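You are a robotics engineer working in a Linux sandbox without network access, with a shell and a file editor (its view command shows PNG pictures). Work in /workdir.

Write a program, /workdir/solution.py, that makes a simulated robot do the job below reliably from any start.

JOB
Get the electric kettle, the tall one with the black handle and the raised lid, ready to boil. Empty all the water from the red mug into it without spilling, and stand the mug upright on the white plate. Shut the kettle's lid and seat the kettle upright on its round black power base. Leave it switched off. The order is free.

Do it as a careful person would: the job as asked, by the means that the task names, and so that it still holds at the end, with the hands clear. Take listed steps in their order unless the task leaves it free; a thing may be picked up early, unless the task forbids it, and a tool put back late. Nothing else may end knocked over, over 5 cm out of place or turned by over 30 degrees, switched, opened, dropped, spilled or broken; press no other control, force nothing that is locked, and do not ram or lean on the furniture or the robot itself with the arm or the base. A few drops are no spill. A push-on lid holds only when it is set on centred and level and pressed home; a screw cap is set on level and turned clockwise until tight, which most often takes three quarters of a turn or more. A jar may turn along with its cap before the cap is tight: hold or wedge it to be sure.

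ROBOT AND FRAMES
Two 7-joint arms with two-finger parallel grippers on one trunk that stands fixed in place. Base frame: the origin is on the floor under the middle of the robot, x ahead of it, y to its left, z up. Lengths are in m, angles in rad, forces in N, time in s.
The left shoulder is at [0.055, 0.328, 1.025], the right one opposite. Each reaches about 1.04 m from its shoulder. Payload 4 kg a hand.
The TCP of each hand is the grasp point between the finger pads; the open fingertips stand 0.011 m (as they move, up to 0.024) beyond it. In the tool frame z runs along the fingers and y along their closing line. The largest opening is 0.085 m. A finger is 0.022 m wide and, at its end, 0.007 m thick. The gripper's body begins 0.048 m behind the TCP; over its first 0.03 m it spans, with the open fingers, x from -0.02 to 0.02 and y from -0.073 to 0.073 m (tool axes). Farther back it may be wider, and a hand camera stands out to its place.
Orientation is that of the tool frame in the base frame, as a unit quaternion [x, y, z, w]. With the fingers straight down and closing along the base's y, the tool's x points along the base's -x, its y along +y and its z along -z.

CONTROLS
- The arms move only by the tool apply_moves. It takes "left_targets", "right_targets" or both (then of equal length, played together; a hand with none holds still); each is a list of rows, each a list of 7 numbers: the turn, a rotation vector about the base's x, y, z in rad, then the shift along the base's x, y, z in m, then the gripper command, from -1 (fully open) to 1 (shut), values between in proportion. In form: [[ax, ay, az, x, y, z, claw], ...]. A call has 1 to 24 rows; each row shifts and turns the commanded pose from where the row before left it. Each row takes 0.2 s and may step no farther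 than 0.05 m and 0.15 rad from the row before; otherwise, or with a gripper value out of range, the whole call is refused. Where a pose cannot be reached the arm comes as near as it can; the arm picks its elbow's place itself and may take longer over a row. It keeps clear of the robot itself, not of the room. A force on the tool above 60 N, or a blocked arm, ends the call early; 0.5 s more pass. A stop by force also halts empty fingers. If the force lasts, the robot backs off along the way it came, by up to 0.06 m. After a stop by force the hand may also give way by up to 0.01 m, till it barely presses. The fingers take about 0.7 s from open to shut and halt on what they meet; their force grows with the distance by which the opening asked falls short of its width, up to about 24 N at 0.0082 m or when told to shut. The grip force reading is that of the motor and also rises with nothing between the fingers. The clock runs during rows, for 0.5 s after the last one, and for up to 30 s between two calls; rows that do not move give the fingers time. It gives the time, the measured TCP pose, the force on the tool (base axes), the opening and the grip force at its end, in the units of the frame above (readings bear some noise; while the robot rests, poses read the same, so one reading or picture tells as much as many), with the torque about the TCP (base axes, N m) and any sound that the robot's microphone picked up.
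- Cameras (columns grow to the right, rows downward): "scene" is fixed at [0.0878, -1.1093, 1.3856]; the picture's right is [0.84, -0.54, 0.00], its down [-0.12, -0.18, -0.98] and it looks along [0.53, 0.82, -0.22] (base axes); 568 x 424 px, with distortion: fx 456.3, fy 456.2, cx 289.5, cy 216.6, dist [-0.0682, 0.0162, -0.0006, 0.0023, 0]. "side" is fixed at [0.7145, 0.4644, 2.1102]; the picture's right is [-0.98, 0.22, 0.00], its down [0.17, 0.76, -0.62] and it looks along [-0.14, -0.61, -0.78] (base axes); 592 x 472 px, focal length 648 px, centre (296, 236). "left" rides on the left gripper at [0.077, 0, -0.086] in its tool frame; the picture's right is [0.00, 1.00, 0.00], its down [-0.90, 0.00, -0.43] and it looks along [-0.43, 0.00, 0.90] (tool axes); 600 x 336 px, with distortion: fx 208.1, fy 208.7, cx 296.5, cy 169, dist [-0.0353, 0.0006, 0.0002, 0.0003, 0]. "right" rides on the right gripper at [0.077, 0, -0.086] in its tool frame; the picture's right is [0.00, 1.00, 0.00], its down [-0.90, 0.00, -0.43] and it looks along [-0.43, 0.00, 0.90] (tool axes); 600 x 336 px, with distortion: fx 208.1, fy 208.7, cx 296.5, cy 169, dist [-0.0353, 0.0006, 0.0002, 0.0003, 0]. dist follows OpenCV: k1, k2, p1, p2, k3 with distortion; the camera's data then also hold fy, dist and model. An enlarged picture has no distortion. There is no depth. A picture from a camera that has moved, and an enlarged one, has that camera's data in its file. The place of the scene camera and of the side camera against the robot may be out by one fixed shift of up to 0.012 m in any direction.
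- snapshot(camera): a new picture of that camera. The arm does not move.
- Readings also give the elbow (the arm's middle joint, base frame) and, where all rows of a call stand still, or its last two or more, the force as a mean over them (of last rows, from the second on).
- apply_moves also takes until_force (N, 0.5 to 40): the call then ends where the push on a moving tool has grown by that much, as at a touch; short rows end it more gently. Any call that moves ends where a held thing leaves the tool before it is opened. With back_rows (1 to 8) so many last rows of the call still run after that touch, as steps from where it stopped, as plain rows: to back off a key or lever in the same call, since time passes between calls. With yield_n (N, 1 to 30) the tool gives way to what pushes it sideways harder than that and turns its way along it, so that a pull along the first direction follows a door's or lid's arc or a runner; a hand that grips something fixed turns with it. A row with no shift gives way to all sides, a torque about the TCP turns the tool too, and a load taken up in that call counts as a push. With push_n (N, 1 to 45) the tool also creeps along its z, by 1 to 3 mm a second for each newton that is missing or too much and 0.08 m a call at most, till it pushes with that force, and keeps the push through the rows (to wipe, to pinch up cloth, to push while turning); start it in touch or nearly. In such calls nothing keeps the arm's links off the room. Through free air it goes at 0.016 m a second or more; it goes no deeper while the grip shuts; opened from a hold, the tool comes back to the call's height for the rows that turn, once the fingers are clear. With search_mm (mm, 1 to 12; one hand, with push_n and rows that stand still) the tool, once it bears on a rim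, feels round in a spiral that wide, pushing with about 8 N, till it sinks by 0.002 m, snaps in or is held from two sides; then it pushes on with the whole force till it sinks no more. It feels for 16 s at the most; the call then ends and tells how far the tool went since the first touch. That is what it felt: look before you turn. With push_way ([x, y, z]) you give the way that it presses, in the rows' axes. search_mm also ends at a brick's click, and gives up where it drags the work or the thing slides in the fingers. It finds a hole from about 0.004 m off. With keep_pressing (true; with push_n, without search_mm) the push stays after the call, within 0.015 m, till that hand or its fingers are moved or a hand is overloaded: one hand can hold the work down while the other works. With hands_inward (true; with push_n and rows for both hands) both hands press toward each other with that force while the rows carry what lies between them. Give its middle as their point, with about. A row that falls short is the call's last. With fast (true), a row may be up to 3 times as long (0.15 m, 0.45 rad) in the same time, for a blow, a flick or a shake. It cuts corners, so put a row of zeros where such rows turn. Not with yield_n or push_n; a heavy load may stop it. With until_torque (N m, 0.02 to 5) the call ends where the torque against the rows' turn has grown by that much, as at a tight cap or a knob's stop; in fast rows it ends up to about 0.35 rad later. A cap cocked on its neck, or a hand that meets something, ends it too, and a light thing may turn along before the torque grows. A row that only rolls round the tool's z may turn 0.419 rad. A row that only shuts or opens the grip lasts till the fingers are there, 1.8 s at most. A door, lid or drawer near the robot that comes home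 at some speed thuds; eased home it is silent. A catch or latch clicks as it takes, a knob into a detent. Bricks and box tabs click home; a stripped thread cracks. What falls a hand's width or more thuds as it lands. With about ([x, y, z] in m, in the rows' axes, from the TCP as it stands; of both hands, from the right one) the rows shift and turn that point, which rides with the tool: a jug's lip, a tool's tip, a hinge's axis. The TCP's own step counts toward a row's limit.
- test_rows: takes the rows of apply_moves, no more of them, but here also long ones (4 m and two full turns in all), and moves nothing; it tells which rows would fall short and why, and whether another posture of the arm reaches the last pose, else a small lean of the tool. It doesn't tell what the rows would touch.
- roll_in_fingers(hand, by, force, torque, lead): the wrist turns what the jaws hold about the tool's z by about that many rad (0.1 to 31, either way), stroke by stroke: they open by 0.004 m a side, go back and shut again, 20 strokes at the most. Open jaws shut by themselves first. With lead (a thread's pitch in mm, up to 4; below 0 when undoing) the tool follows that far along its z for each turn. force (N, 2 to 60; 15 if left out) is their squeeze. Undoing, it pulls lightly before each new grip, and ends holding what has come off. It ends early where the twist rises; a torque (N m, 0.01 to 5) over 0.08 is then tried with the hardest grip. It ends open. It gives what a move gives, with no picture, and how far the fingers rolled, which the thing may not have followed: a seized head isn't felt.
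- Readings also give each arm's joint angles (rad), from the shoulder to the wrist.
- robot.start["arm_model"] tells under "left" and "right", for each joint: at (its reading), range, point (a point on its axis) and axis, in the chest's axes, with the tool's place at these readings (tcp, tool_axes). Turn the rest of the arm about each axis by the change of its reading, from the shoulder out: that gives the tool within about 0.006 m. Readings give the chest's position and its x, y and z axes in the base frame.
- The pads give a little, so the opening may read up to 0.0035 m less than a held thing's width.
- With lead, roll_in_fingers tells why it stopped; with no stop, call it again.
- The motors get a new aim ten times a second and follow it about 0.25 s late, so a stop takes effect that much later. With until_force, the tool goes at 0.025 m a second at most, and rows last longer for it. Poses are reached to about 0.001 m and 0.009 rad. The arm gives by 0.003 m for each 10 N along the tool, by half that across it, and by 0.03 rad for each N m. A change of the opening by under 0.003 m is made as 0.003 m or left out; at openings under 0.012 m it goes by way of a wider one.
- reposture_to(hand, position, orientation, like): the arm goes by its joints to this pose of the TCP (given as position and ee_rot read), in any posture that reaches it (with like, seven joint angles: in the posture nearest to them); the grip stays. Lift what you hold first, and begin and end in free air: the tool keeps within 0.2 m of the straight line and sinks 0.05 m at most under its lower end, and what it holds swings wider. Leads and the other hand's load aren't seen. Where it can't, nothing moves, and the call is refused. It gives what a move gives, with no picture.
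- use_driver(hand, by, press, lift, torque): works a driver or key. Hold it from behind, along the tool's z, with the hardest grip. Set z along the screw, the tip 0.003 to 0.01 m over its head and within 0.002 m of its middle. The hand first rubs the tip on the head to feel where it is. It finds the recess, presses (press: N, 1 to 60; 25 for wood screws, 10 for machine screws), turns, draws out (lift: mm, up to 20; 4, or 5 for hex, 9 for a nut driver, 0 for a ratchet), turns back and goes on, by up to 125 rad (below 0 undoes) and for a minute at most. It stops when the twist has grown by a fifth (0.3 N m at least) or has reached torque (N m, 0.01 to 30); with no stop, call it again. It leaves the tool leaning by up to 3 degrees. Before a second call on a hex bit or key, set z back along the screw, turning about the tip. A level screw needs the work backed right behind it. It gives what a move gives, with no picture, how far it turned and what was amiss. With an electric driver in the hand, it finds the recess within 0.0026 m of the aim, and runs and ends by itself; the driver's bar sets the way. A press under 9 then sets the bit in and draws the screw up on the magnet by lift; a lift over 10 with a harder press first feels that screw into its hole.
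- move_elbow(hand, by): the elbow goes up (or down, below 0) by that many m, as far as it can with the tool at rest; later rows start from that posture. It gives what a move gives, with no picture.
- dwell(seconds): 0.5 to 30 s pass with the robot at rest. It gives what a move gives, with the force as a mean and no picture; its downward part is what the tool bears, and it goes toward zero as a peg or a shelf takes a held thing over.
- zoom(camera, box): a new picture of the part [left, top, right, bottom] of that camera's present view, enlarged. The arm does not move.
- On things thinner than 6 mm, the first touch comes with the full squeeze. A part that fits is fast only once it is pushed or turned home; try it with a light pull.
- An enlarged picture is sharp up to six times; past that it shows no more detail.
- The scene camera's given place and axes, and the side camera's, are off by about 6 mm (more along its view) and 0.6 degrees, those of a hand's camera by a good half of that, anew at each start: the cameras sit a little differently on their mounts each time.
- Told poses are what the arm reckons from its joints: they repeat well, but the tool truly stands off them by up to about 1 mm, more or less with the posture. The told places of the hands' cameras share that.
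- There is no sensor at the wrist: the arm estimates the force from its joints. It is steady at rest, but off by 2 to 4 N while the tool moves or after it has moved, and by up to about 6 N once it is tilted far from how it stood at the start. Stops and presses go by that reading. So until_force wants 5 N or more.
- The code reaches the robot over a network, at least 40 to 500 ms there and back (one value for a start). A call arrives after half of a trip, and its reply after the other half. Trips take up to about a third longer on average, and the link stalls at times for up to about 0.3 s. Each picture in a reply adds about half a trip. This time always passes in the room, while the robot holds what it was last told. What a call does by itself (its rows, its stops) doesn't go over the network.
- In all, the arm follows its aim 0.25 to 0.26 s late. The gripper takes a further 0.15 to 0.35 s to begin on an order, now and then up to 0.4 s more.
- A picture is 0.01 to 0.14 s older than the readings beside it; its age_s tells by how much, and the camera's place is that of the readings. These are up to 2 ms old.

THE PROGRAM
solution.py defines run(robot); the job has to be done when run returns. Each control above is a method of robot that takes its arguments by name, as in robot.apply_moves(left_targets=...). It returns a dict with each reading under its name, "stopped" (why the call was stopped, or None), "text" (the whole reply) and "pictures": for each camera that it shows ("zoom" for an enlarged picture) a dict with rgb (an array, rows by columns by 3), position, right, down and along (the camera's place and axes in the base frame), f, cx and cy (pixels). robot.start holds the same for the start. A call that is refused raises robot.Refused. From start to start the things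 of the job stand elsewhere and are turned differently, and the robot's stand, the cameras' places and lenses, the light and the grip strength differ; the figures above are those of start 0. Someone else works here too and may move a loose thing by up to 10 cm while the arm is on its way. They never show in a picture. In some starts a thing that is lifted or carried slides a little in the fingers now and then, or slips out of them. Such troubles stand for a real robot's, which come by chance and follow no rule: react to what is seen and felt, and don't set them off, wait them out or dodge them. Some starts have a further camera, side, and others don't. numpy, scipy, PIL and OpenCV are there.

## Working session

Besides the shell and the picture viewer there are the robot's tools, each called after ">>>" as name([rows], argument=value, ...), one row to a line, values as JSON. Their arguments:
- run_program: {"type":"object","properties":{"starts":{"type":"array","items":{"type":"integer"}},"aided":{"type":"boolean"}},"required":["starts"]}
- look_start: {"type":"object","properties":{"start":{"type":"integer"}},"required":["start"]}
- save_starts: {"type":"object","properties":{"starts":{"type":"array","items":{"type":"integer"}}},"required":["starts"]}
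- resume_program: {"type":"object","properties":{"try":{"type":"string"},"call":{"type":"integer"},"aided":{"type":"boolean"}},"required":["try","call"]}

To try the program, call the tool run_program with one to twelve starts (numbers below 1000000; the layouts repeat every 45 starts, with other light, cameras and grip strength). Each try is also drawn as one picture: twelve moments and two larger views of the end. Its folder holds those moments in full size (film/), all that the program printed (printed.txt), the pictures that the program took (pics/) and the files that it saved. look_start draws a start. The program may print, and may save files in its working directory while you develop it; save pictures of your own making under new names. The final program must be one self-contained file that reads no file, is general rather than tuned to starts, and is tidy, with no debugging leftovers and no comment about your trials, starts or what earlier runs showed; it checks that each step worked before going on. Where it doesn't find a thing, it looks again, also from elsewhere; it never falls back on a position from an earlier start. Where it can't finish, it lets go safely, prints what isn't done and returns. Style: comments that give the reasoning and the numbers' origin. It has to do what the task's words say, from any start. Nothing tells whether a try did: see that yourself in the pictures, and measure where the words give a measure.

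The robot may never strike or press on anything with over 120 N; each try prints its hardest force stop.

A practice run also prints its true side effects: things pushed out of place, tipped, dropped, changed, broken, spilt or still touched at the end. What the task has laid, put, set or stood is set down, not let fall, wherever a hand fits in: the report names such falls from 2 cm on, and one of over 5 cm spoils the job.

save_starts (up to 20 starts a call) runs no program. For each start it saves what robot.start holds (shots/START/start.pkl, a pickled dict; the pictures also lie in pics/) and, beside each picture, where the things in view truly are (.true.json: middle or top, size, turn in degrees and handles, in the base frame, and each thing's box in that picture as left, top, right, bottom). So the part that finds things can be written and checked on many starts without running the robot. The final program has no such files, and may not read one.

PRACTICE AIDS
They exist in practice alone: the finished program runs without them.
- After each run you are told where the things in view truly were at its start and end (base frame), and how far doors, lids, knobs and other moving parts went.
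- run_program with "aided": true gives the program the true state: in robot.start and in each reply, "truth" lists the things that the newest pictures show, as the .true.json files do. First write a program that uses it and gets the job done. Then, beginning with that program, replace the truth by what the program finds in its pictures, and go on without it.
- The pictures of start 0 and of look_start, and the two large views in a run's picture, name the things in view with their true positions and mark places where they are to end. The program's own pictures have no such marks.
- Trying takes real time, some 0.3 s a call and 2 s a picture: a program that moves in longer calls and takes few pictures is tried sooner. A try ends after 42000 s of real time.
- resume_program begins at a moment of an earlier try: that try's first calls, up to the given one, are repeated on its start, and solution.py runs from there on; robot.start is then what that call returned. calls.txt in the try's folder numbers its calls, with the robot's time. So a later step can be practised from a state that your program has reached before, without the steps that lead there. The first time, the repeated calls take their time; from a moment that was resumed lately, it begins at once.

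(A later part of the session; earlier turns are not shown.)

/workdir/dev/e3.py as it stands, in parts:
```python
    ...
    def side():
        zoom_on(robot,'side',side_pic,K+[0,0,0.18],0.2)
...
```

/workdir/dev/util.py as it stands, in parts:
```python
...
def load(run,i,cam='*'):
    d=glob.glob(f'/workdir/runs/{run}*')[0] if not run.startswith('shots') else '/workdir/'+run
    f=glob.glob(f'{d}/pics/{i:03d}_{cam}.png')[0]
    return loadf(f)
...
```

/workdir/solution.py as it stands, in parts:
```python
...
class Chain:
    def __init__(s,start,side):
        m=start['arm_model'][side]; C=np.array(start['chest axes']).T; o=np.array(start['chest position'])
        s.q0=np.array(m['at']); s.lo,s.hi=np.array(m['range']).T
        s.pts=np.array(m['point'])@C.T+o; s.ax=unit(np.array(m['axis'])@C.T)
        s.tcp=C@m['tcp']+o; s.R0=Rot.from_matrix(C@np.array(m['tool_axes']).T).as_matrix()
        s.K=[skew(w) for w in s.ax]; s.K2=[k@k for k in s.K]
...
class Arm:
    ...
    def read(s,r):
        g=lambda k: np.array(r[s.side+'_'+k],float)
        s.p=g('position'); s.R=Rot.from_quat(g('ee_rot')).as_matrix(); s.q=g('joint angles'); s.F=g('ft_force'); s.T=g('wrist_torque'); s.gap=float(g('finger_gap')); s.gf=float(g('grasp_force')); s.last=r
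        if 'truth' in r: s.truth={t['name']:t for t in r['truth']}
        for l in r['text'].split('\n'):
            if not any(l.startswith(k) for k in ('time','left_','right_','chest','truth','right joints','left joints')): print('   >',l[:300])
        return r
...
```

View /workdir/v/a.png

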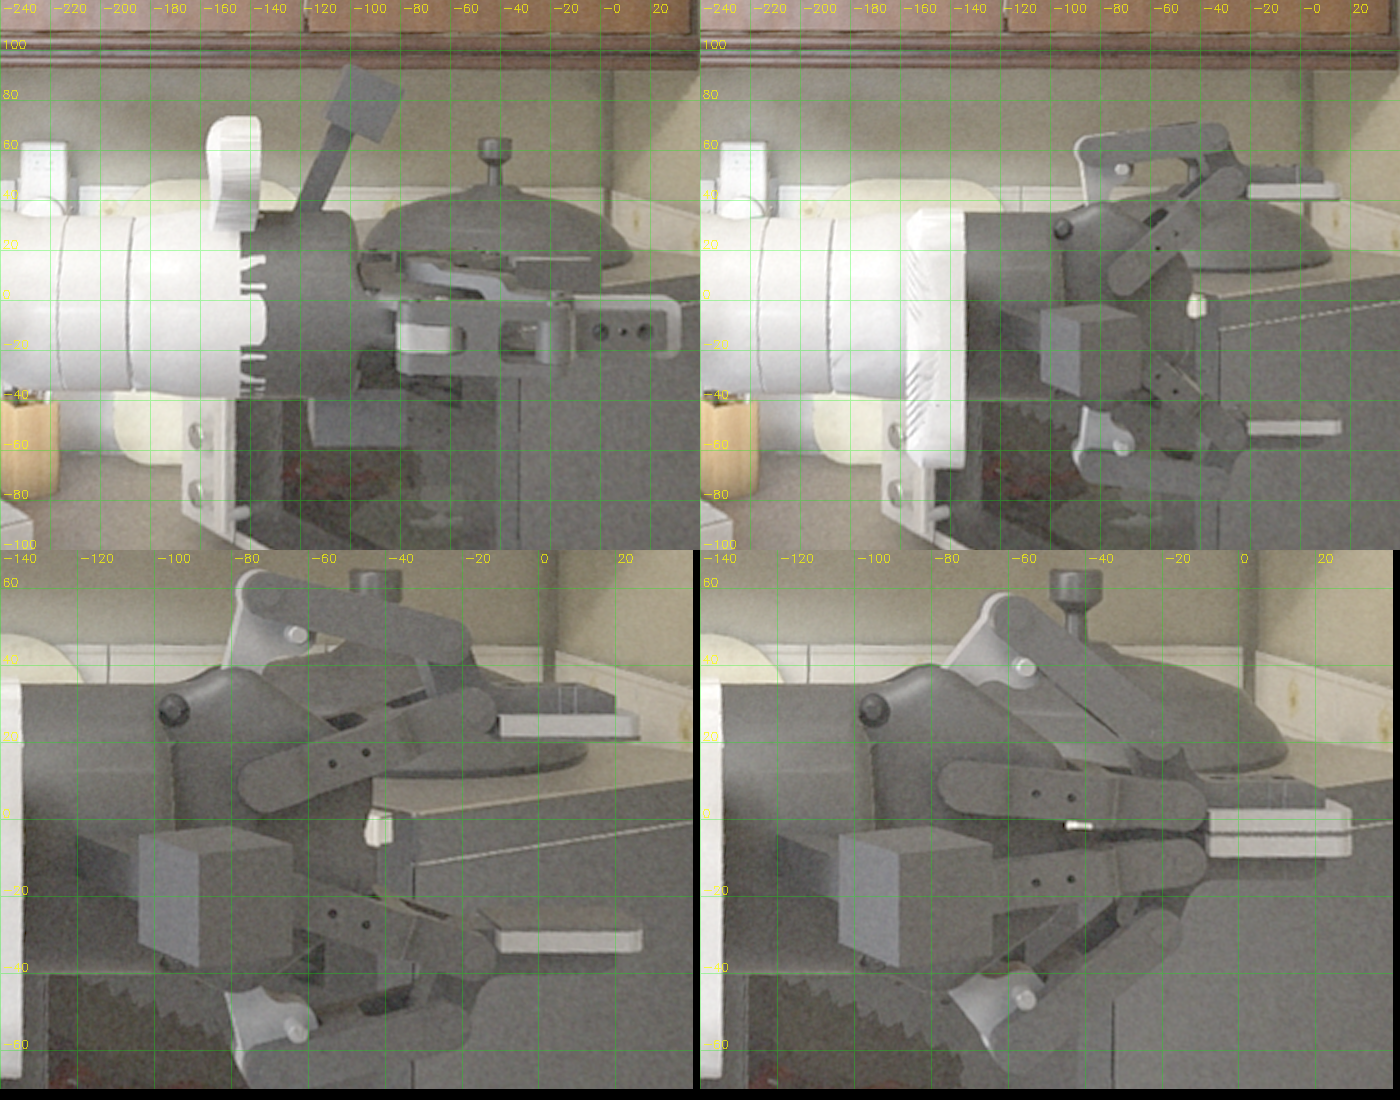

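```bash
cd /workdir
mkdir -p src; cat > src/a_geometry.py <<'E'
"""Empty the red mug into the kettle, stand it on the plate, shut the lid and seat the kettle.

The things are found with the hand cameras, by fitting their measured shapes to the pictures.
The right hand does the work; the left one watches, and helps where it reaches better.
Every move is picked from many candidates with a model of the arm and of what stands around.
Lengths are in m and angles in rad. A pose is a 4 x 4 matrix in the base frame.
"""
import cv2
import numpy as np
from scipy.optimize import least_squares
from scipy.spatial.transform import Rotation

DEG = np.pi / 180
UP = np.array([0.0, 0.0, 1.0])
COUNTER = 0.92  # height of the worktop


class Failed(Exception):
    """A step cannot be finished; the message says why."""


# ---------------------------------------------------------------- geometry

def norm(v):
    return np.sqrt(np.einsum("...i,...i", v, v))


def unit(v):
    v = np.asarray(v, float)
    return v / (norm(v)[..., None] + 1e-12)


def wrap(angle):
    return (angle + np.pi) % (2 * np.pi) - np.pi


def heading(azimuth):
    return np.stack([np.cos(azimuth), np.sin(azimuth), np.zeros_like(azimuth)], -1)


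def bearing(v):
    return np.arctan2(v[..., 1], v[..., 0])


def pose(place=(0, 0, 0), turn=(0, 0, 0)):
    """Poses from places and rotation vectors."""
    place, turn = np.broadcast_arrays(np.asarray(place, float), np.asarray(turn, float))
    out = np.zeros(place.shape[:-1] + (4, 4))
    matrices = Rotation.from_rotvec(turn.reshape(-1, 3).copy()).as_matrix()
    out[..., :3, :3] = matrices.reshape(place.shape + (3,))
    out[..., :3, 3] = place
    out[..., 3, 3] = 1
    return out


def standing(place, yaw=0.0):
    return pose(place, np.multiply.outer(yaw, UP))


def aimed(place, azimuth, pitch):
    """The tool pointing along an azimuth and pitched down, with its camera on top."""
    level = pose(turn=np.pi * unit([1, 0, 1]))
    return standing(place, azimuth) @ pose(turn=np.multiply.outer(pitch, [0, 1, 0])) @ level


def origin(frame):
    return frame[..., :3, 3]


def yaw_of(frame):
    return bearing(frame[..., :3, 0])


def tilt_of(frame):
    return np.arccos(np.clip(frame[..., 2, 2], -1, 1))


def inverse(frame):
    return np.linalg.inv(frame)


def apply(frame, points):
    """Points (n x 3) of a frame, or of each of many frames, in the base frame."""
    return points @ np.swapaxes(frame[..., :3, :3], -1, -2) + frame[..., None, :3, 3]


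def shifted(frame, by):
    return pose(by) @ frame


def backed(tool, by):
    return tool @ pose([0, 0, -by])


def turned(frame, about, turn):
    about = np.asarray(about, float)
    return pose(about, turn) @ pose(-about) @ frame


def turn_between(first, last):
    change = last[..., :3, :3] @ np.swapaxes(first[..., :3, :3], -1, -2)
    return Rotation.from_matrix(change.reshape(-1, 3, 3)).as_rotvec().reshape(change.shape[:-1])


def line(first, last, steps):
    """Poses on the straight way from first (left out) to last, along a new last list axis."""
    first, last = np.broadcast_arrays(first, last)
    part = np.linspace(0, 1, steps + 1)[1:, None]
    out = pose(turn=turn_between(first, last)[..., None, :] * part) @ first[..., None, :, :]
    out[..., :3, 3] = origin(first)[..., None, :] + (origin(last) - origin(first))[..., None, :] * part
    return out


def route(keys, steps):
    """Straight legs through key poses, the first one included."""
    keys = np.broadcast_arrays(*keys)
    legs = [line(a, b, n) for a, b, n in zip(keys, keys[1:], steps)]
    return np.concatenate([keys[0][..., None, :, :]] + legs, -3)


def choices(*values):
    """All combinations of the values, as one flat array for each."""
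    return [grid.ravel() for grid in np.meshgrid(*values, indexing="ij")]


def circle(radius, height, count):
    return radius * heading(np.arange(count) * 2 * np.pi / count) + height * UP


def resampled(corners, step):
    """Points at even steps along a polyline."""
    run = np.r_[0, np.cumsum(norm(np.diff(corners, axis=0)))]
    at = np.linspace(0, run[-1], int(run[-1] / step) + 2)
    return np.column_stack([np.interp(at, run, column) for column in corners.T])


def spheres(centres, radius):
    centres = np.asarray(centres, float).reshape(-1, 3)
    return np.column_stack([centres, np.full(len(centres), radius)])


def to_polyline(points, corners):
    nearest = np.inf
    for a, b in zip(corners, corners[1:]):
        along = np.clip((points - a) @ (b - a) / ((b - a) @ (b - a)), 0, 1)
        nearest = np.minimum(nearest, norm(points - a - along[..., None] * (b - a)))
    return nearest


def to_cylinder(points, radius, low, high):
    """Signed distance to a solid cylinder round the z axis."""
    out = np.hypot(points[..., 0], points[..., 1]) - radius
    over = np.maximum(low - points[..., 2], points[..., 2] - high)
    return np.hypot(np.maximum(out, 0), np.maximum(over, 0)) + np.minimum(np.maximum(out, over), 0)

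E
cat > src/b_things.py <<'E'

# ---------------------------------------------------------------- the things
# Sizes are measured on enlarged pictures. Each thing's frame lies in the middle of its foot,
# with z up and x toward its handle.

class Thing:
    def __init__(self):
        self.pose = None

    @property
    def place(self):
        return origin(self.pose)

    def distance(self, points):
        """Signed distance of points in the base frame to the thing."""
        return self.solid((points - self.place) @ self.pose[:3, :3])


class Mug(Thing):
    name = "mug"
    RADIUS, HEIGHT = 0.039, 0.095
    HANDLE = np.array([[0.039, 0, 0.078], [0.058, 0, 0.082], [0.071, 0, 0.068], [0.069, 0, 0.046],
                       [0.055, 0, 0.028], [0.039, 0, 0.019]])
    HANDLE_RADIUS = 0.006

    def solid(self, points):
        return np.minimum(to_cylinder(points, self.RADIUS, 0, self.HEIGHT),
                          to_polyline(points, self.HANDLE) - self.HANDLE_RADIUS)

    def hull(self):
        wall = [circle(self.RADIUS - 0.004, z, 14) for z in np.linspace(0.004, self.HEIGHT - 0.004, 5)]
        return np.vstack([spheres(wall, 0.005), spheres(resampled(self.HANDLE, 0.015), 0.007)])


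class Kettle(Thing):
    name = "kettle"
    RIM, HEIGHT = 0.0565, 0.219
    WALL = np.array([[0.0, 0.064], [0.03, 0.0665], [0.10, 0.065], [0.16, 0.061], [0.219, 0.0565]])  # z, radius
    HANDLE = np.array([[0.060, 0, 0.208], [0.090, 0, 0.205], [0.106, 0, 0.196], [0.113, 0, 0.180],
                       [0.115, 0, 0.075], [0.109, 0, 0.059], [0.095, 0, 0.052], [0.068, 0, 0.049]])
    HANDLE_RADIUS = 0.013
    SWITCH = np.array([[0.070, 0, 0.022], [0.104, 0, 0.023]])
    SPOUT = np.array([[-0.056, 0, 0.195], [-0.066, 0, 0.213]])
    HINGE = np.array([0.0545, 0, 0.219])
    LID_RADIUS = 0.054
    KNOB = np.array([-0.022, 0, 0.027])  # its top, from the middle of the lid
    RAISED = 82 * DEG

    def __init__(self):
        super().__init__()
        self.lid = self.RAISED

    def lid_frame(self):
        """The middle of the lid in the kettle's frame; z is the lid's outer side."""
        return pose(self.HINGE, [0, self.lid, 0]) @ pose([-self.HINGE[0], 0, 0])

    def solid(self, points):
        on_lid = apply(inverse(self.lid_frame()), points)
        wall = np.interp(points[..., 2], *self.WALL.T)
        return np.minimum.reduce([
            to_cylinder(points, wall, 0, self.HEIGHT),
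            to_polyline(points, self.HANDLE) - self.HANDLE_RADIUS,
            to_polyline(points, self.SWITCH) - 0.011,
            to_polyline(points, self.SPOUT) - 0.007,
            to_cylinder(on_lid, self.LID_RADIUS, -0.002, 0.008),
            to_cylinder(on_lid - self.KNOB, 0.011, -0.02, 0)])

    def hull(self):
        wall = [circle(0.055, z, 12) for z in np.linspace(0.012, self.HEIGHT, 5)]
        rest = np.vstack([resampled(self.HANDLE, 0.03), self.SWITCH, self.SPOUT])
        return np.vstack([spheres(wall, 0.012), spheres(rest, 0.013)])


class Plate(Thing):
    name = "plate"
    RADIUS, HEIGHT, FLOOR = 0.1, 0.02, 0.009

    def solid(self, points):
        return to_cylinder(points, self.RADIUS, 0, self.HEIGHT)


class Base(Thing):
    name = "power base"
    RADIUS, HEIGHT, FLOOR = 0.078, 0.023, 0.019

    def solid(self, points):
        return to_cylinder(points, self.RADIUS, 0, self.HEIGHT)

E
cat > src/c_arm.py <<'E'

# ---------------------------------------------------------------- the arms

OPEN = 0.085
WRIST = 0.31  # from the TCP back to the wrist's centre


def fingertip(gap):
    """How far the fingertips stand beyond the TCP; they swing forward as they close."""
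    return np.interp(gap, [0, 0.025, 0.047, 0.07, OPEN], [0.0245, 0.024, 0.021, 0.016, 0.011])


def hand_hull(gap):
    """Spheres (x, y, z, radius) in the tool frame that cover the hand, measured on side views."""
    tip, half = fingertip(gap), gap / 2
    x, y, z = choices([-0.005, 0.005], [-1, 1], [0.006, 0.018, 0.030])
    parts = [spheres(np.column_stack([x, y * (half + 0.0065), tip - z]), 0.0065)]
    x, y = choices([-0.006, 0.006], [-1, 1])
    knuckle, root = np.array([half + 0.015, tip - 0.051]), np.array([0.046 + 0.12 * gap, -0.072])
    for across, back in (knuckle, (knuckle + root) / 2, root):
        parts.append(spheres(np.column_stack([x, y * across, np.full(4, back)]), 0.013))
    x, y = choices([-0.012, 0, 0.012], [-0.014, 0, 0.014])
    return np.vstack(parts + [
        spheres(np.column_stack([x, y, np.full(9, -0.058)]), 0.010),  # palm
        spheres([[0, 0, -0.085]], 0.030),
        spheres([[0, 0, z] for z in (-0.115, -0.15, -0.19, -0.23, -0.27)], 0.042),
        spheres([[0, 0, -WRIST]], 0.055),
        spheres([[0.079, 0, -0.095], [-0.043, 0, -0.088], [-0.043, 0, -0.108]], 0.021),  # camera, its weight
        spheres([[0.053, y, -0.152] for y in (-0.03, 0, 0.03)], 0.021)])  # the wrist's own camera housing


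class Chain:
    """One arm's kinematics, for many postures at once."""

    def __init__(self, start, side):
        model = start["arm_model"][side]
        chest = pose(start["chest position"])
        chest[:3, :3] = np.transpose(start["chest axes"])
        tool = pose(model["tcp"], Rotation.from_matrix(np.transpose(model["tool_axes"])).as_rotvec())
        self.tool = chest @ tool
        self.rest = np.array(model["at"])
        self.low, self.high = np.transpose(model["range"])
        self.points = apply(chest, np.array(model["point"]))
        self.axes = unit(np.array(model["axis"]) @ chest[:3, :3].T)
        self.cross = np.cross(np.eye(3), self.axes[:, None])
        self.shoulder = self.points[1]

    def forward(self, angles):
        """The tool's poses, and the joints' places and axes, for n x 7 angles."""
        count, change = len(angles), angles - self.rest
        turn, shift = np.tile(np.eye(3), (count, 1, 1)), np.zeros((count, 3))
        points, axes = np.empty((count, 7, 3)), np.empty((count, 7, 3))
        for i, cross in enumerate(self.cross):
            points[:, i], axes[:, i] = turn @ self.points[i] + shift, turn @ self.axes[i]
            angle = change[:, i, None, None]
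            turn = turn @ (np.eye(3) + np.sin(angle) * cross + (1 - np.cos(angle)) * (cross @ cross))
            shift = points[:, i] - turn @ self.points[i]
        moved = np.tile(np.eye(4), (count, 1, 1))
        moved[:, :3, :3], moved[:, :3, 3] = turn, shift
        return moved @ self.tool, points, axes

    def solve(self, angles, goal, rounds):
        """Damped least squares. The spare freedom keeps the elbow up and the joints off their ends."""
        middle, half = (self.high + self.low) / 2, (self.high - self.low) / 2
        for left in range(rounds, -1, -1):
            tool, points, axes = self.forward(angles)
            twist = np.cross(tool[:, :3, :3], goal[..., :3, :3], axis=-2).sum(-1) / 2
            error = np.hstack([origin(goal) - origin(tool), WRIST * twist])
            if not left:
                flipped = np.einsum("...ij,...ij", tool[:, :3, :3], goal[..., :3, :3]) < 1
                return angles, norm(error) + flipped
            jacobian = np.concatenate([np.cross(axes, origin(tool)[:, None] - points), WRIST * axes], 2)
            rise = np.cross(axes, points[:, 3:4] - points)[..., 2] * (np.arange(7) < 3)
            wish = (0.5 * rise - 0.4 * ((angles - middle) / half) ** 7) * (left > 2)
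            error -= np.einsum("nij,ni->nj", jacobian, wish)
            weights = np.linalg.solve(np.swapaxes(jacobian, 1, 2) @ jacobian + 1e-4 * np.eye(6), error[..., None])
            step = (jacobian @ weights)[..., 0] + wish
            step *= np.minimum(1, 0.4 / (np.abs(step).max(1, keepdims=True) + 1e-9))
            angles = np.clip(angles + step, self.low, self.high)

    def seeds(self, goals):
        """Four first guesses for each goal: elbow up, the wrist bent either way to either side."""
        wrists = [(1.2, 1, -1.2), (-1.2, 1, 1.2), (1.2, -1, -1.2), (-1.2, -1, 1.2)]
        angles = np.tile([[0, 0.2, 0, 1.5, *wrist] for wrist in wrists], (len(goals), 1, 1))
        toward = bearing(origin(backed(goals, WRIST)) - self.shoulder)
        angles[..., 0] = (toward * np.sign(self.axes[0, 2]))[:, None]
        return angles.reshape(-1, 7)

    def follow(self, angles, paths):
        """Postures along n paths, and each path's least distance to a joint's end (-1: not followed)."""
        postures, slack = [], np.full(len(paths), np.inf)
        for i in range(paths.shape[1]):
            before = angles
            angles, error = self.solve(angles, paths[:, i], 5 if i else 25)
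            # Near a singular posture the joints race; such a path is as bad as one out of reach.
            lost = (error > 0.004) | ((np.abs(angles - before).max(1) > 0.9) & (i > 0))
            # The elbow's last 0.35 rad before it is straight add under 0.012 m of reach.
            ends = np.minimum(np.minimum(angles - self.low, self.high - angles).min(1), angles[:, 3] - 0.35)
            slack = np.where(lost, -1, np.minimum(slack, ends))
            postures.append(angles)
        return np.stack(postures, 1), slack

    def links(self, angles):
        """Centres of spheres of 0.055 m along the upper arm's outer half and the forearm."""
        joints = self.forward(angles.reshape(-1, 7))[1]
        part = np.linspace(0, 1, 5)[:, None]
        pieces = [joints[:, None, a] + part * (joints[:, None, b] - joints[:, None, a]) for a, b in ((2, 3), (3, 5))]
        return np.concatenate(pieces, 1).reshape(angles.shape[:-1] + (10, 3))


class Arm:
    """One arm: its last readings and its elementary moves."""

    def __init__(self, robot, side):
        self.robot, self.side = robot, side
        self.chain = Chain(robot.start, side)
        self.claw = -1.0
        self.load = None  # the thing held, and its pose in the tool frame
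        self.hold = None
        self.read(robot.start)

    def read(self, reply):
        def reading(name):
            return np.array(reply[f"{self.side}_{name}"], float)

        self.pose = pose(reading("position"), Rotation.from_quat(reading("ee_rot")).as_rotvec())
        self.angles, self.force = reading("joint angles"), reading("ft_force")
        self.gap = float(reading("finger_gap"))
        self.text = reply["text"]
        if self.load:
            self.load.pose = self.pose @ self.hold
        return reply

    def hull(self):
        hand = hand_hull(self.gap)
        return np.vstack([np.column_stack([apply(self.pose, hand[:, :3]), hand[:, 3]]),
                          spheres(self.chain.links(self.angles), 0.055)])

    def distance(self, points):
        nearest = np.inf
        for sphere in self.hull():
            if sphere[3] > 0.02:
                nearest = np.minimum(nearest, norm(points - sphere[:3]) - sphere[3])
        # The fingers, taken as one ball.
        return np.minimum(nearest, norm(points - origin(backed(self.pose, 0.035))) - 0.07)

    def rows(self, path, step, turn):
        """Rows of even speed from the present pose through the poses of a path."""
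        keys = np.concatenate([self.pose[None], np.reshape(path, (-1, 4, 4))])
        turns = turn_between(keys[:-1], keys[1:])
        spans = np.maximum(norm(np.diff(origin(keys), axis=0)) / step, norm(turns) / turn) + 1e-6
        run = np.r_[0, np.cumsum(spans)]
        # The speed rises and falls over two rows, so that water and loads stay calm.
        speed = np.ones(int(np.ceil(run[-1])) + 2)
        speed[[0, -1]] = 0.35
        at = np.cumsum(speed) * run[-1] / speed.sum()
        leg = np.clip(np.searchsorted(run, at) - 1, 0, len(spans) - 1)
        part = ((at - run[leg]) / spans[leg])[:, None]
        poses = pose(turn=turns[leg] * part) @ keys[leg]
        poses[:, :3, 3] = origin(keys[leg]) + part * (origin(keys[leg + 1]) - origin(keys[leg]))
        return self.steps(poses)

    def steps(self, poses):
        poses = np.concatenate([self.pose[None], poses])
        moves = np.hstack([turn_between(poses[:-1], poses[1:]), np.diff(origin(poses), axis=0)])
        return [[*map(float, move), self.claw] for move in moves]

    def play(self, rows, **options):
        """Runs rows; returns why the arm stopped early, or None."""
        for part in np.array_split(np.arange(len(rows)), -(-len(rows) // 24)):
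            targets = {f"{self.side}_targets": [rows[i] for i in part]}
            reply = self.read(self.robot.apply_moves(**targets, **options))
            if reply["stopped"]:
                return reply["stopped"]
        return None

    def move(self, path, step=0.03, turn=0.1, **options):
        return self.play(self.rows(path, step, turn), **options)

    def at(self, goal):
        return norm(origin(goal) - origin(self.pose)) < 0.008 and norm(turn_between(self.pose, goal)) < 0.06

    def set_gap(self, gap):
        self.claw = float(np.clip(1 - 2 * gap / OPEN, -1, 1))
        self.play([[0.0] * 6 + [self.claw]])

    def rest(self, seconds):
        self.read(self.robot.dwell(seconds=seconds))

    def can_follow(self, path):
        """The robot's own verdict on a path from here, since it picks its elbow itself."""
        picked = path[np.unique(np.linspace(0, len(path) - 1, 24).round().astype(int))]
        reply = self.robot.test_rows(**{f"{self.side}_targets": self.steps(picked)})
        return "would fall short" not in reply["text"]

    def reposture(self, angles, goal=None):
        goal = self.chain.forward(angles[None])[0][0] if goal is None else goal
        try:
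            self.read(self.robot.reposture_to(
                hand=self.side, position=origin(goal).tolist(), like=angles.tolist(),
                orientation=Rotation.from_matrix(goal[:3, :3]).as_quat().tolist()))
        except self.robot.Refused:
            return False
        return self.at(goal)

E
df -h /workdir | tail -1
```

```text
/dev/vda        252G  1.9G   80G   3% /
```

```bash
cd /workdir && ls -la . src dev && wc -l src/* dev/*.py
```

```text
.:
total 48
drwxr-xr-x  9 agent agent 4096 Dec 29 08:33 .
drwxr-xr-x 22 root  root  4096 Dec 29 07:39 ..
drwxr-xr-x  2 agent agent 4096 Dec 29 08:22 dev
drwxr-xr-x  2 agent agent 4096 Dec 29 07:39 pics
drwxr-xr-x 14 agent agent 4096 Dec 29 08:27 runs
drwxr-xr-x 82 agent agent 4096 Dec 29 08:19 shots
-rw-r--r--  1 agent agent 6014 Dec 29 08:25 solution.py
drwxr-xr-x  2 agent agent 4096 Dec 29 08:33 src
drwxr-xr-x  3 agent agent 4096 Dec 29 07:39 start0
drwxr-xr-x  2 agent agent 4096 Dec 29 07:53 v

dev:
total 52
drwxr-xr-x 2 agent agent 4096 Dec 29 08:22 .
drwxr-xr-x 9 agent agent 4096 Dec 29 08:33 ..
-rw-r--r-- 1 agent agent 1255 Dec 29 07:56 e1.py
-rw-r--r-- 1 agent agent 1779 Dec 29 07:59 e2.py
-rw-r--r-- 1 agent agent 1694 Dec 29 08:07 e3.py
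-rw-r--r-- 1 agent agent  440 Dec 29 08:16 e4.py
-rw-r--r-- 1 agent agent  544 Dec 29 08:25 e5.py
-rw-r--r-- 1 agent agent 5470 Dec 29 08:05 lib0.py
-rw-r--r-- 1 agent agent  864 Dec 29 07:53 mont.py
-rw-r--r-- 1 agent agent  393 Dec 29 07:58 pm.py
-rw-r--r-- 1 agent agent 1034 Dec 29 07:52 tab.py
-rw-r--r-- 1 agent agent 1337 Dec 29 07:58 util.py

src:
total 32
drwxr-xr-x 2 agent agent  4096 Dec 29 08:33 .
drwxr-xr-x 9 agent agent  4096 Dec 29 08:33 ..
-rw-r--r-- 1 agent agent  4915 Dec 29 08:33 a_geometry.py
-rw-r--r-- 1 agent agent  3319 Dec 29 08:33 b_things.py
-rw-r--r-- 1 agent agent 10414 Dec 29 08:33 c_arm.py
  155 src/a_geometry.py
   88 src/b_things.py
  205 src/c_arm.py
   22 dev/e1.py
   34 dev/e2.py
   27 dev/e3.py
    7 dev/e4.py
    9 dev/e5.py
   93 dev/lib0.py
   17 dev/mont.py
    6 dev/pm.py
   14 dev/tab.py
   26 dev/util.py
  703 total
```

```bash
cd /workdir && cat src/a_geometry.py src/b_things.py
```

```text
"""Empty the red mug into the kettle, stand it on the plate, shut the lid and seat the kettle.

The things are found with the hand cameras, by fitting their measured shapes to the pictures.
The right hand does the work; the left one watches, and helps where it reaches better.
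Every move is picked from many candidates with a model of the arm and of what stands around.
Lengths are in m and angles in rad. A pose is a 4 x 4 matrix in the base frame.
"""
import cv2
import numpy as np
from scipy.optimize import least_squares
from scipy.spatial.transform import Rotation

DEG = np.pi / 180
UP = np.array([0.0, 0.0, 1.0])
COUNTER = 0.92  # height of the worktop


class Failed(Exception):
    """A step cannot be finished; the message says why."""


# ---------------------------------------------------------------- geometry

def norm(v):
    return np.sqrt(np.einsum("...i,...i", v, v))


def unit(v):
    v = np.asarray(v, float)
    return v / (norm(v)[..., None] + 1e-12)


def wrap(angle):
    return (angle + np.pi) % (2 * np.pi) - np.pi


def heading(azimuth):
    return np.stack([np.cos(azimuth), np.sin(azimuth), np.zeros_like(azimuth)], -1)


def bearing(v):
    return np.arctan2(v[..., 1], v[..., 0])


def pose(place=(0, 0, 0), turn=(0, 0, 0)):
    """Poses from places and rotation vectors."""
    place, turn = np.broadcast_arrays(np.asarray(place, float), np.asarray(turn, float))
    out = np.zeros(place.shape[:-1] + (4, 4))
    matrices = Rotation.from_rotvec(turn.reshape(-1, 3).copy()).as_matrix()
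    out[..., :3, :3] = matrices.reshape(place.shape + (3,))
    out[..., :3, 3] = place
    out[..., 3, 3] = 1
    return out


def standing(place, yaw=0.0):
    return pose(place, np.multiply.outer(yaw, UP))


def aimed(place, azimuth, pitch):
    """The tool pointing along an azimuth and pitched down, with its camera on top."""
    level = pose(turn=np.pi * unit([1, 0, 1]))
    return standing(place, azimuth) @ pose(turn=np.multiply.outer(pitch, [0, 1, 0])) @ level


def origin(frame):
    return frame[..., :3, 3]


def yaw_of(frame):
    return bearing(frame[..., :3, 0])


def tilt_of(frame):
    return np.arccos(np.clip(frame[..., 2, 2], -1, 1))


def inverse(frame):
    return np.linalg.inv(frame)


def apply(frame, points):
    """Points (n x 3) of a frame, or of each of many frames, in the base frame."""
    return points @ np.swapaxes(frame[..., :3, :3], -1, -2) + frame[..., None, :3, 3]


def shifted(frame, by):
    return pose(by) @ frame


def backed(tool, by):
    return tool @ pose([0, 0, -by])


def turned(frame, about, turn):
    about = np.asarray(about, float)
    return pose(about, turn) @ pose(-about) @ frame


def turn_between(first, last):
    change = last[..., :3, :3] @ np.swapaxes(first[..., :3, :3], -1, -2)
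    return Rotation.from_matrix(change.reshape(-1, 3, 3)).as_rotvec().reshape(change.shape[:-1])


def line(first, last, steps):
    """Poses on the straight way from first (left out) to last, along a new last list axis."""
    first, last = np.broadcast_arrays(first, last)
    part = np.linspace(0, 1, steps + 1)[1:, None]
    out = pose(turn=turn_between(first, last)[..., None, :] * part) @ first[..., None, :, :]
    out[..., :3, 3] = origin(first)[..., None, :] + (origin(last) - origin(first))[..., None, :] * part
    return out


def route(keys, steps):
    """Straight legs through key poses, the first one included."""
    keys = np.broadcast_arrays(*keys)
    legs = [line(a, b, n) for a, b, n in zip(keys, keys[1:], steps)]
    return np.concatenate([keys[0][..., None, :, :]] + legs, -3)


def choices(*values):
    """All combinations of the values, as one flat array for each."""
    return [grid.ravel() for grid in np.meshgrid(*values, indexing="ij")]


def circle(radius, height, count):
    return radius * heading(np.arange(count) * 2 * np.pi / count) + height * UP


def resampled(corners, step):
    """Points at even steps along a polyline."""
    run = np.r_[0, np.cumsum(norm(np.diff(corners, axis=0)))]
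    at = np.linspace(0, run[-1], int(run[-1] / step) + 2)
    return np.column_stack([np.interp(at, run, column) for column in corners.T])


def spheres(centres, radius):
    centres = np.asarray(centres, float).reshape(-1, 3)
    return np.column_stack([centres, np.full(len(centres), radius)])


def to_polyline(points, corners):
    nearest = np.inf
    for a, b in zip(corners, corners[1:]):
        along = np.clip((points - a) @ (b - a) / ((b - a) @ (b - a)), 0, 1)
        nearest = np.minimum(nearest, norm(points - a - along[..., None] * (b - a)))
    return nearest


def to_cylinder(points, radius, low, high):
    """Signed distance to a solid cylinder round the z axis."""
    out = np.hypot(points[..., 0], points[..., 1]) - radius
    over = np.maximum(low - points[..., 2], points[..., 2] - high)
    return np.hypot(np.maximum(out, 0), np.maximum(over, 0)) + np.minimum(np.maximum(out, over), 0)


# ---------------------------------------------------------------- the things
# Sizes are measured on enlarged pictures. Each thing's frame lies in the middle of its foot,
# with z up and x toward its handle.

class Thing:
    def __init__(self):
        self.pose = None

    @property
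    def place(self):
        return origin(self.pose)

    def distance(self, points):
        """Signed distance of points in the base frame to the thing."""
        return self.solid((points - self.place) @ self.pose[:3, :3])


class Mug(Thing):
    name = "mug"
    RADIUS, HEIGHT = 0.039, 0.095
    HANDLE = np.array([[0.039, 0, 0.078], [0.058, 0, 0.082], [0.071, 0, 0.068], [0.069, 0, 0.046],
                       [0.055, 0, 0.028], [0.039, 0, 0.019]])
    HANDLE_RADIUS = 0.006

    def solid(self, points):
        return np.minimum(to_cylinder(points, self.RADIUS, 0, self.HEIGHT),
                          to_polyline(points, self.HANDLE) - self.HANDLE_RADIUS)

    def hull(self):
        wall = [circle(self.RADIUS - 0.004, z, 14) for z in np.linspace(0.004, self.HEIGHT - 0.004, 5)]
        return np.vstack([spheres(wall, 0.005), spheres(resampled(self.HANDLE, 0.015), 0.007)])


class Kettle(Thing):
    name = "kettle"
    RIM, HEIGHT = 0.0565, 0.219
    WALL = np.array([[0.0, 0.064], [0.03, 0.0665], [0.10, 0.065], [0.16, 0.061], [0.219, 0.0565]])  # z, radius
    HANDLE = np.array([[0.060, 0, 0.208], [0.090, 0, 0.205], [0.106, 0, 0.196], [0.113, 0, 0.180],
                       [0.115, 0, 0.075], [0.109, 0, 0.059], [0.095, 0, 0.052], [0.068, 0, 0.049]])
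    HANDLE_RADIUS = 0.013
    SWITCH = np.array([[0.070, 0, 0.022], [0.104, 0, 0.023]])
    SPOUT = np.array([[-0.056, 0, 0.195], [-0.066, 0, 0.213]])
    HINGE = np.array([0.0545, 0, 0.219])
    LID_RADIUS = 0.054
    KNOB = np.array([-0.022, 0, 0.027])  # its top, from the middle of the lid
    RAISED = 82 * DEG

    def __init__(self):
        super().__init__()
        self.lid = self.RAISED

    def lid_frame(self):
        """The middle of the lid in the kettle's frame; z is the lid's outer side."""
        return pose(self.HINGE, [0, self.lid, 0]) @ pose([-self.HINGE[0], 0, 0])

    def solid(self, points):
        on_lid = apply(inverse(self.lid_frame()), points)
        wall = np.interp(points[..., 2], *self.WALL.T)
        return np.minimum.reduce([
            to_cylinder(points, wall, 0, self.HEIGHT),
            to_polyline(points, self.HANDLE) - self.HANDLE_RADIUS,
            to_polyline(points, self.SWITCH) - 0.011,
            to_polyline(points, self.SPOUT) - 0.007,
            to_cylinder(on_lid, self.LID_RADIUS, -0.002, 0.008),
            to_cylinder(on_lid - self.KNOB, 0.011, -0.02, 0)])

    def hull(self):
        wall = [circle(0.055, z, 12) for z in np.linspace(0.012, self.HEIGHT, 5)]
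        rest = np.vstack([resampled(self.HANDLE, 0.03), self.SWITCH, self.SPOUT])
        return np.vstack([spheres(wall, 0.012), spheres(rest, 0.013)])


class Plate(Thing):
    name = "plate"
    RADIUS, HEIGHT, FLOOR = 0.1, 0.02, 0.009

    def solid(self, points):
        return to_cylinder(points, self.RADIUS, 0, self.HEIGHT)


class Base(Thing):
    name = "power base"
    RADIUS, HEIGHT, FLOOR = 0.078, 0.023, 0.019

    def solid(self, points):
        return to_cylinder(points, self.RADIUS, 0, self.HEIGHT)
```

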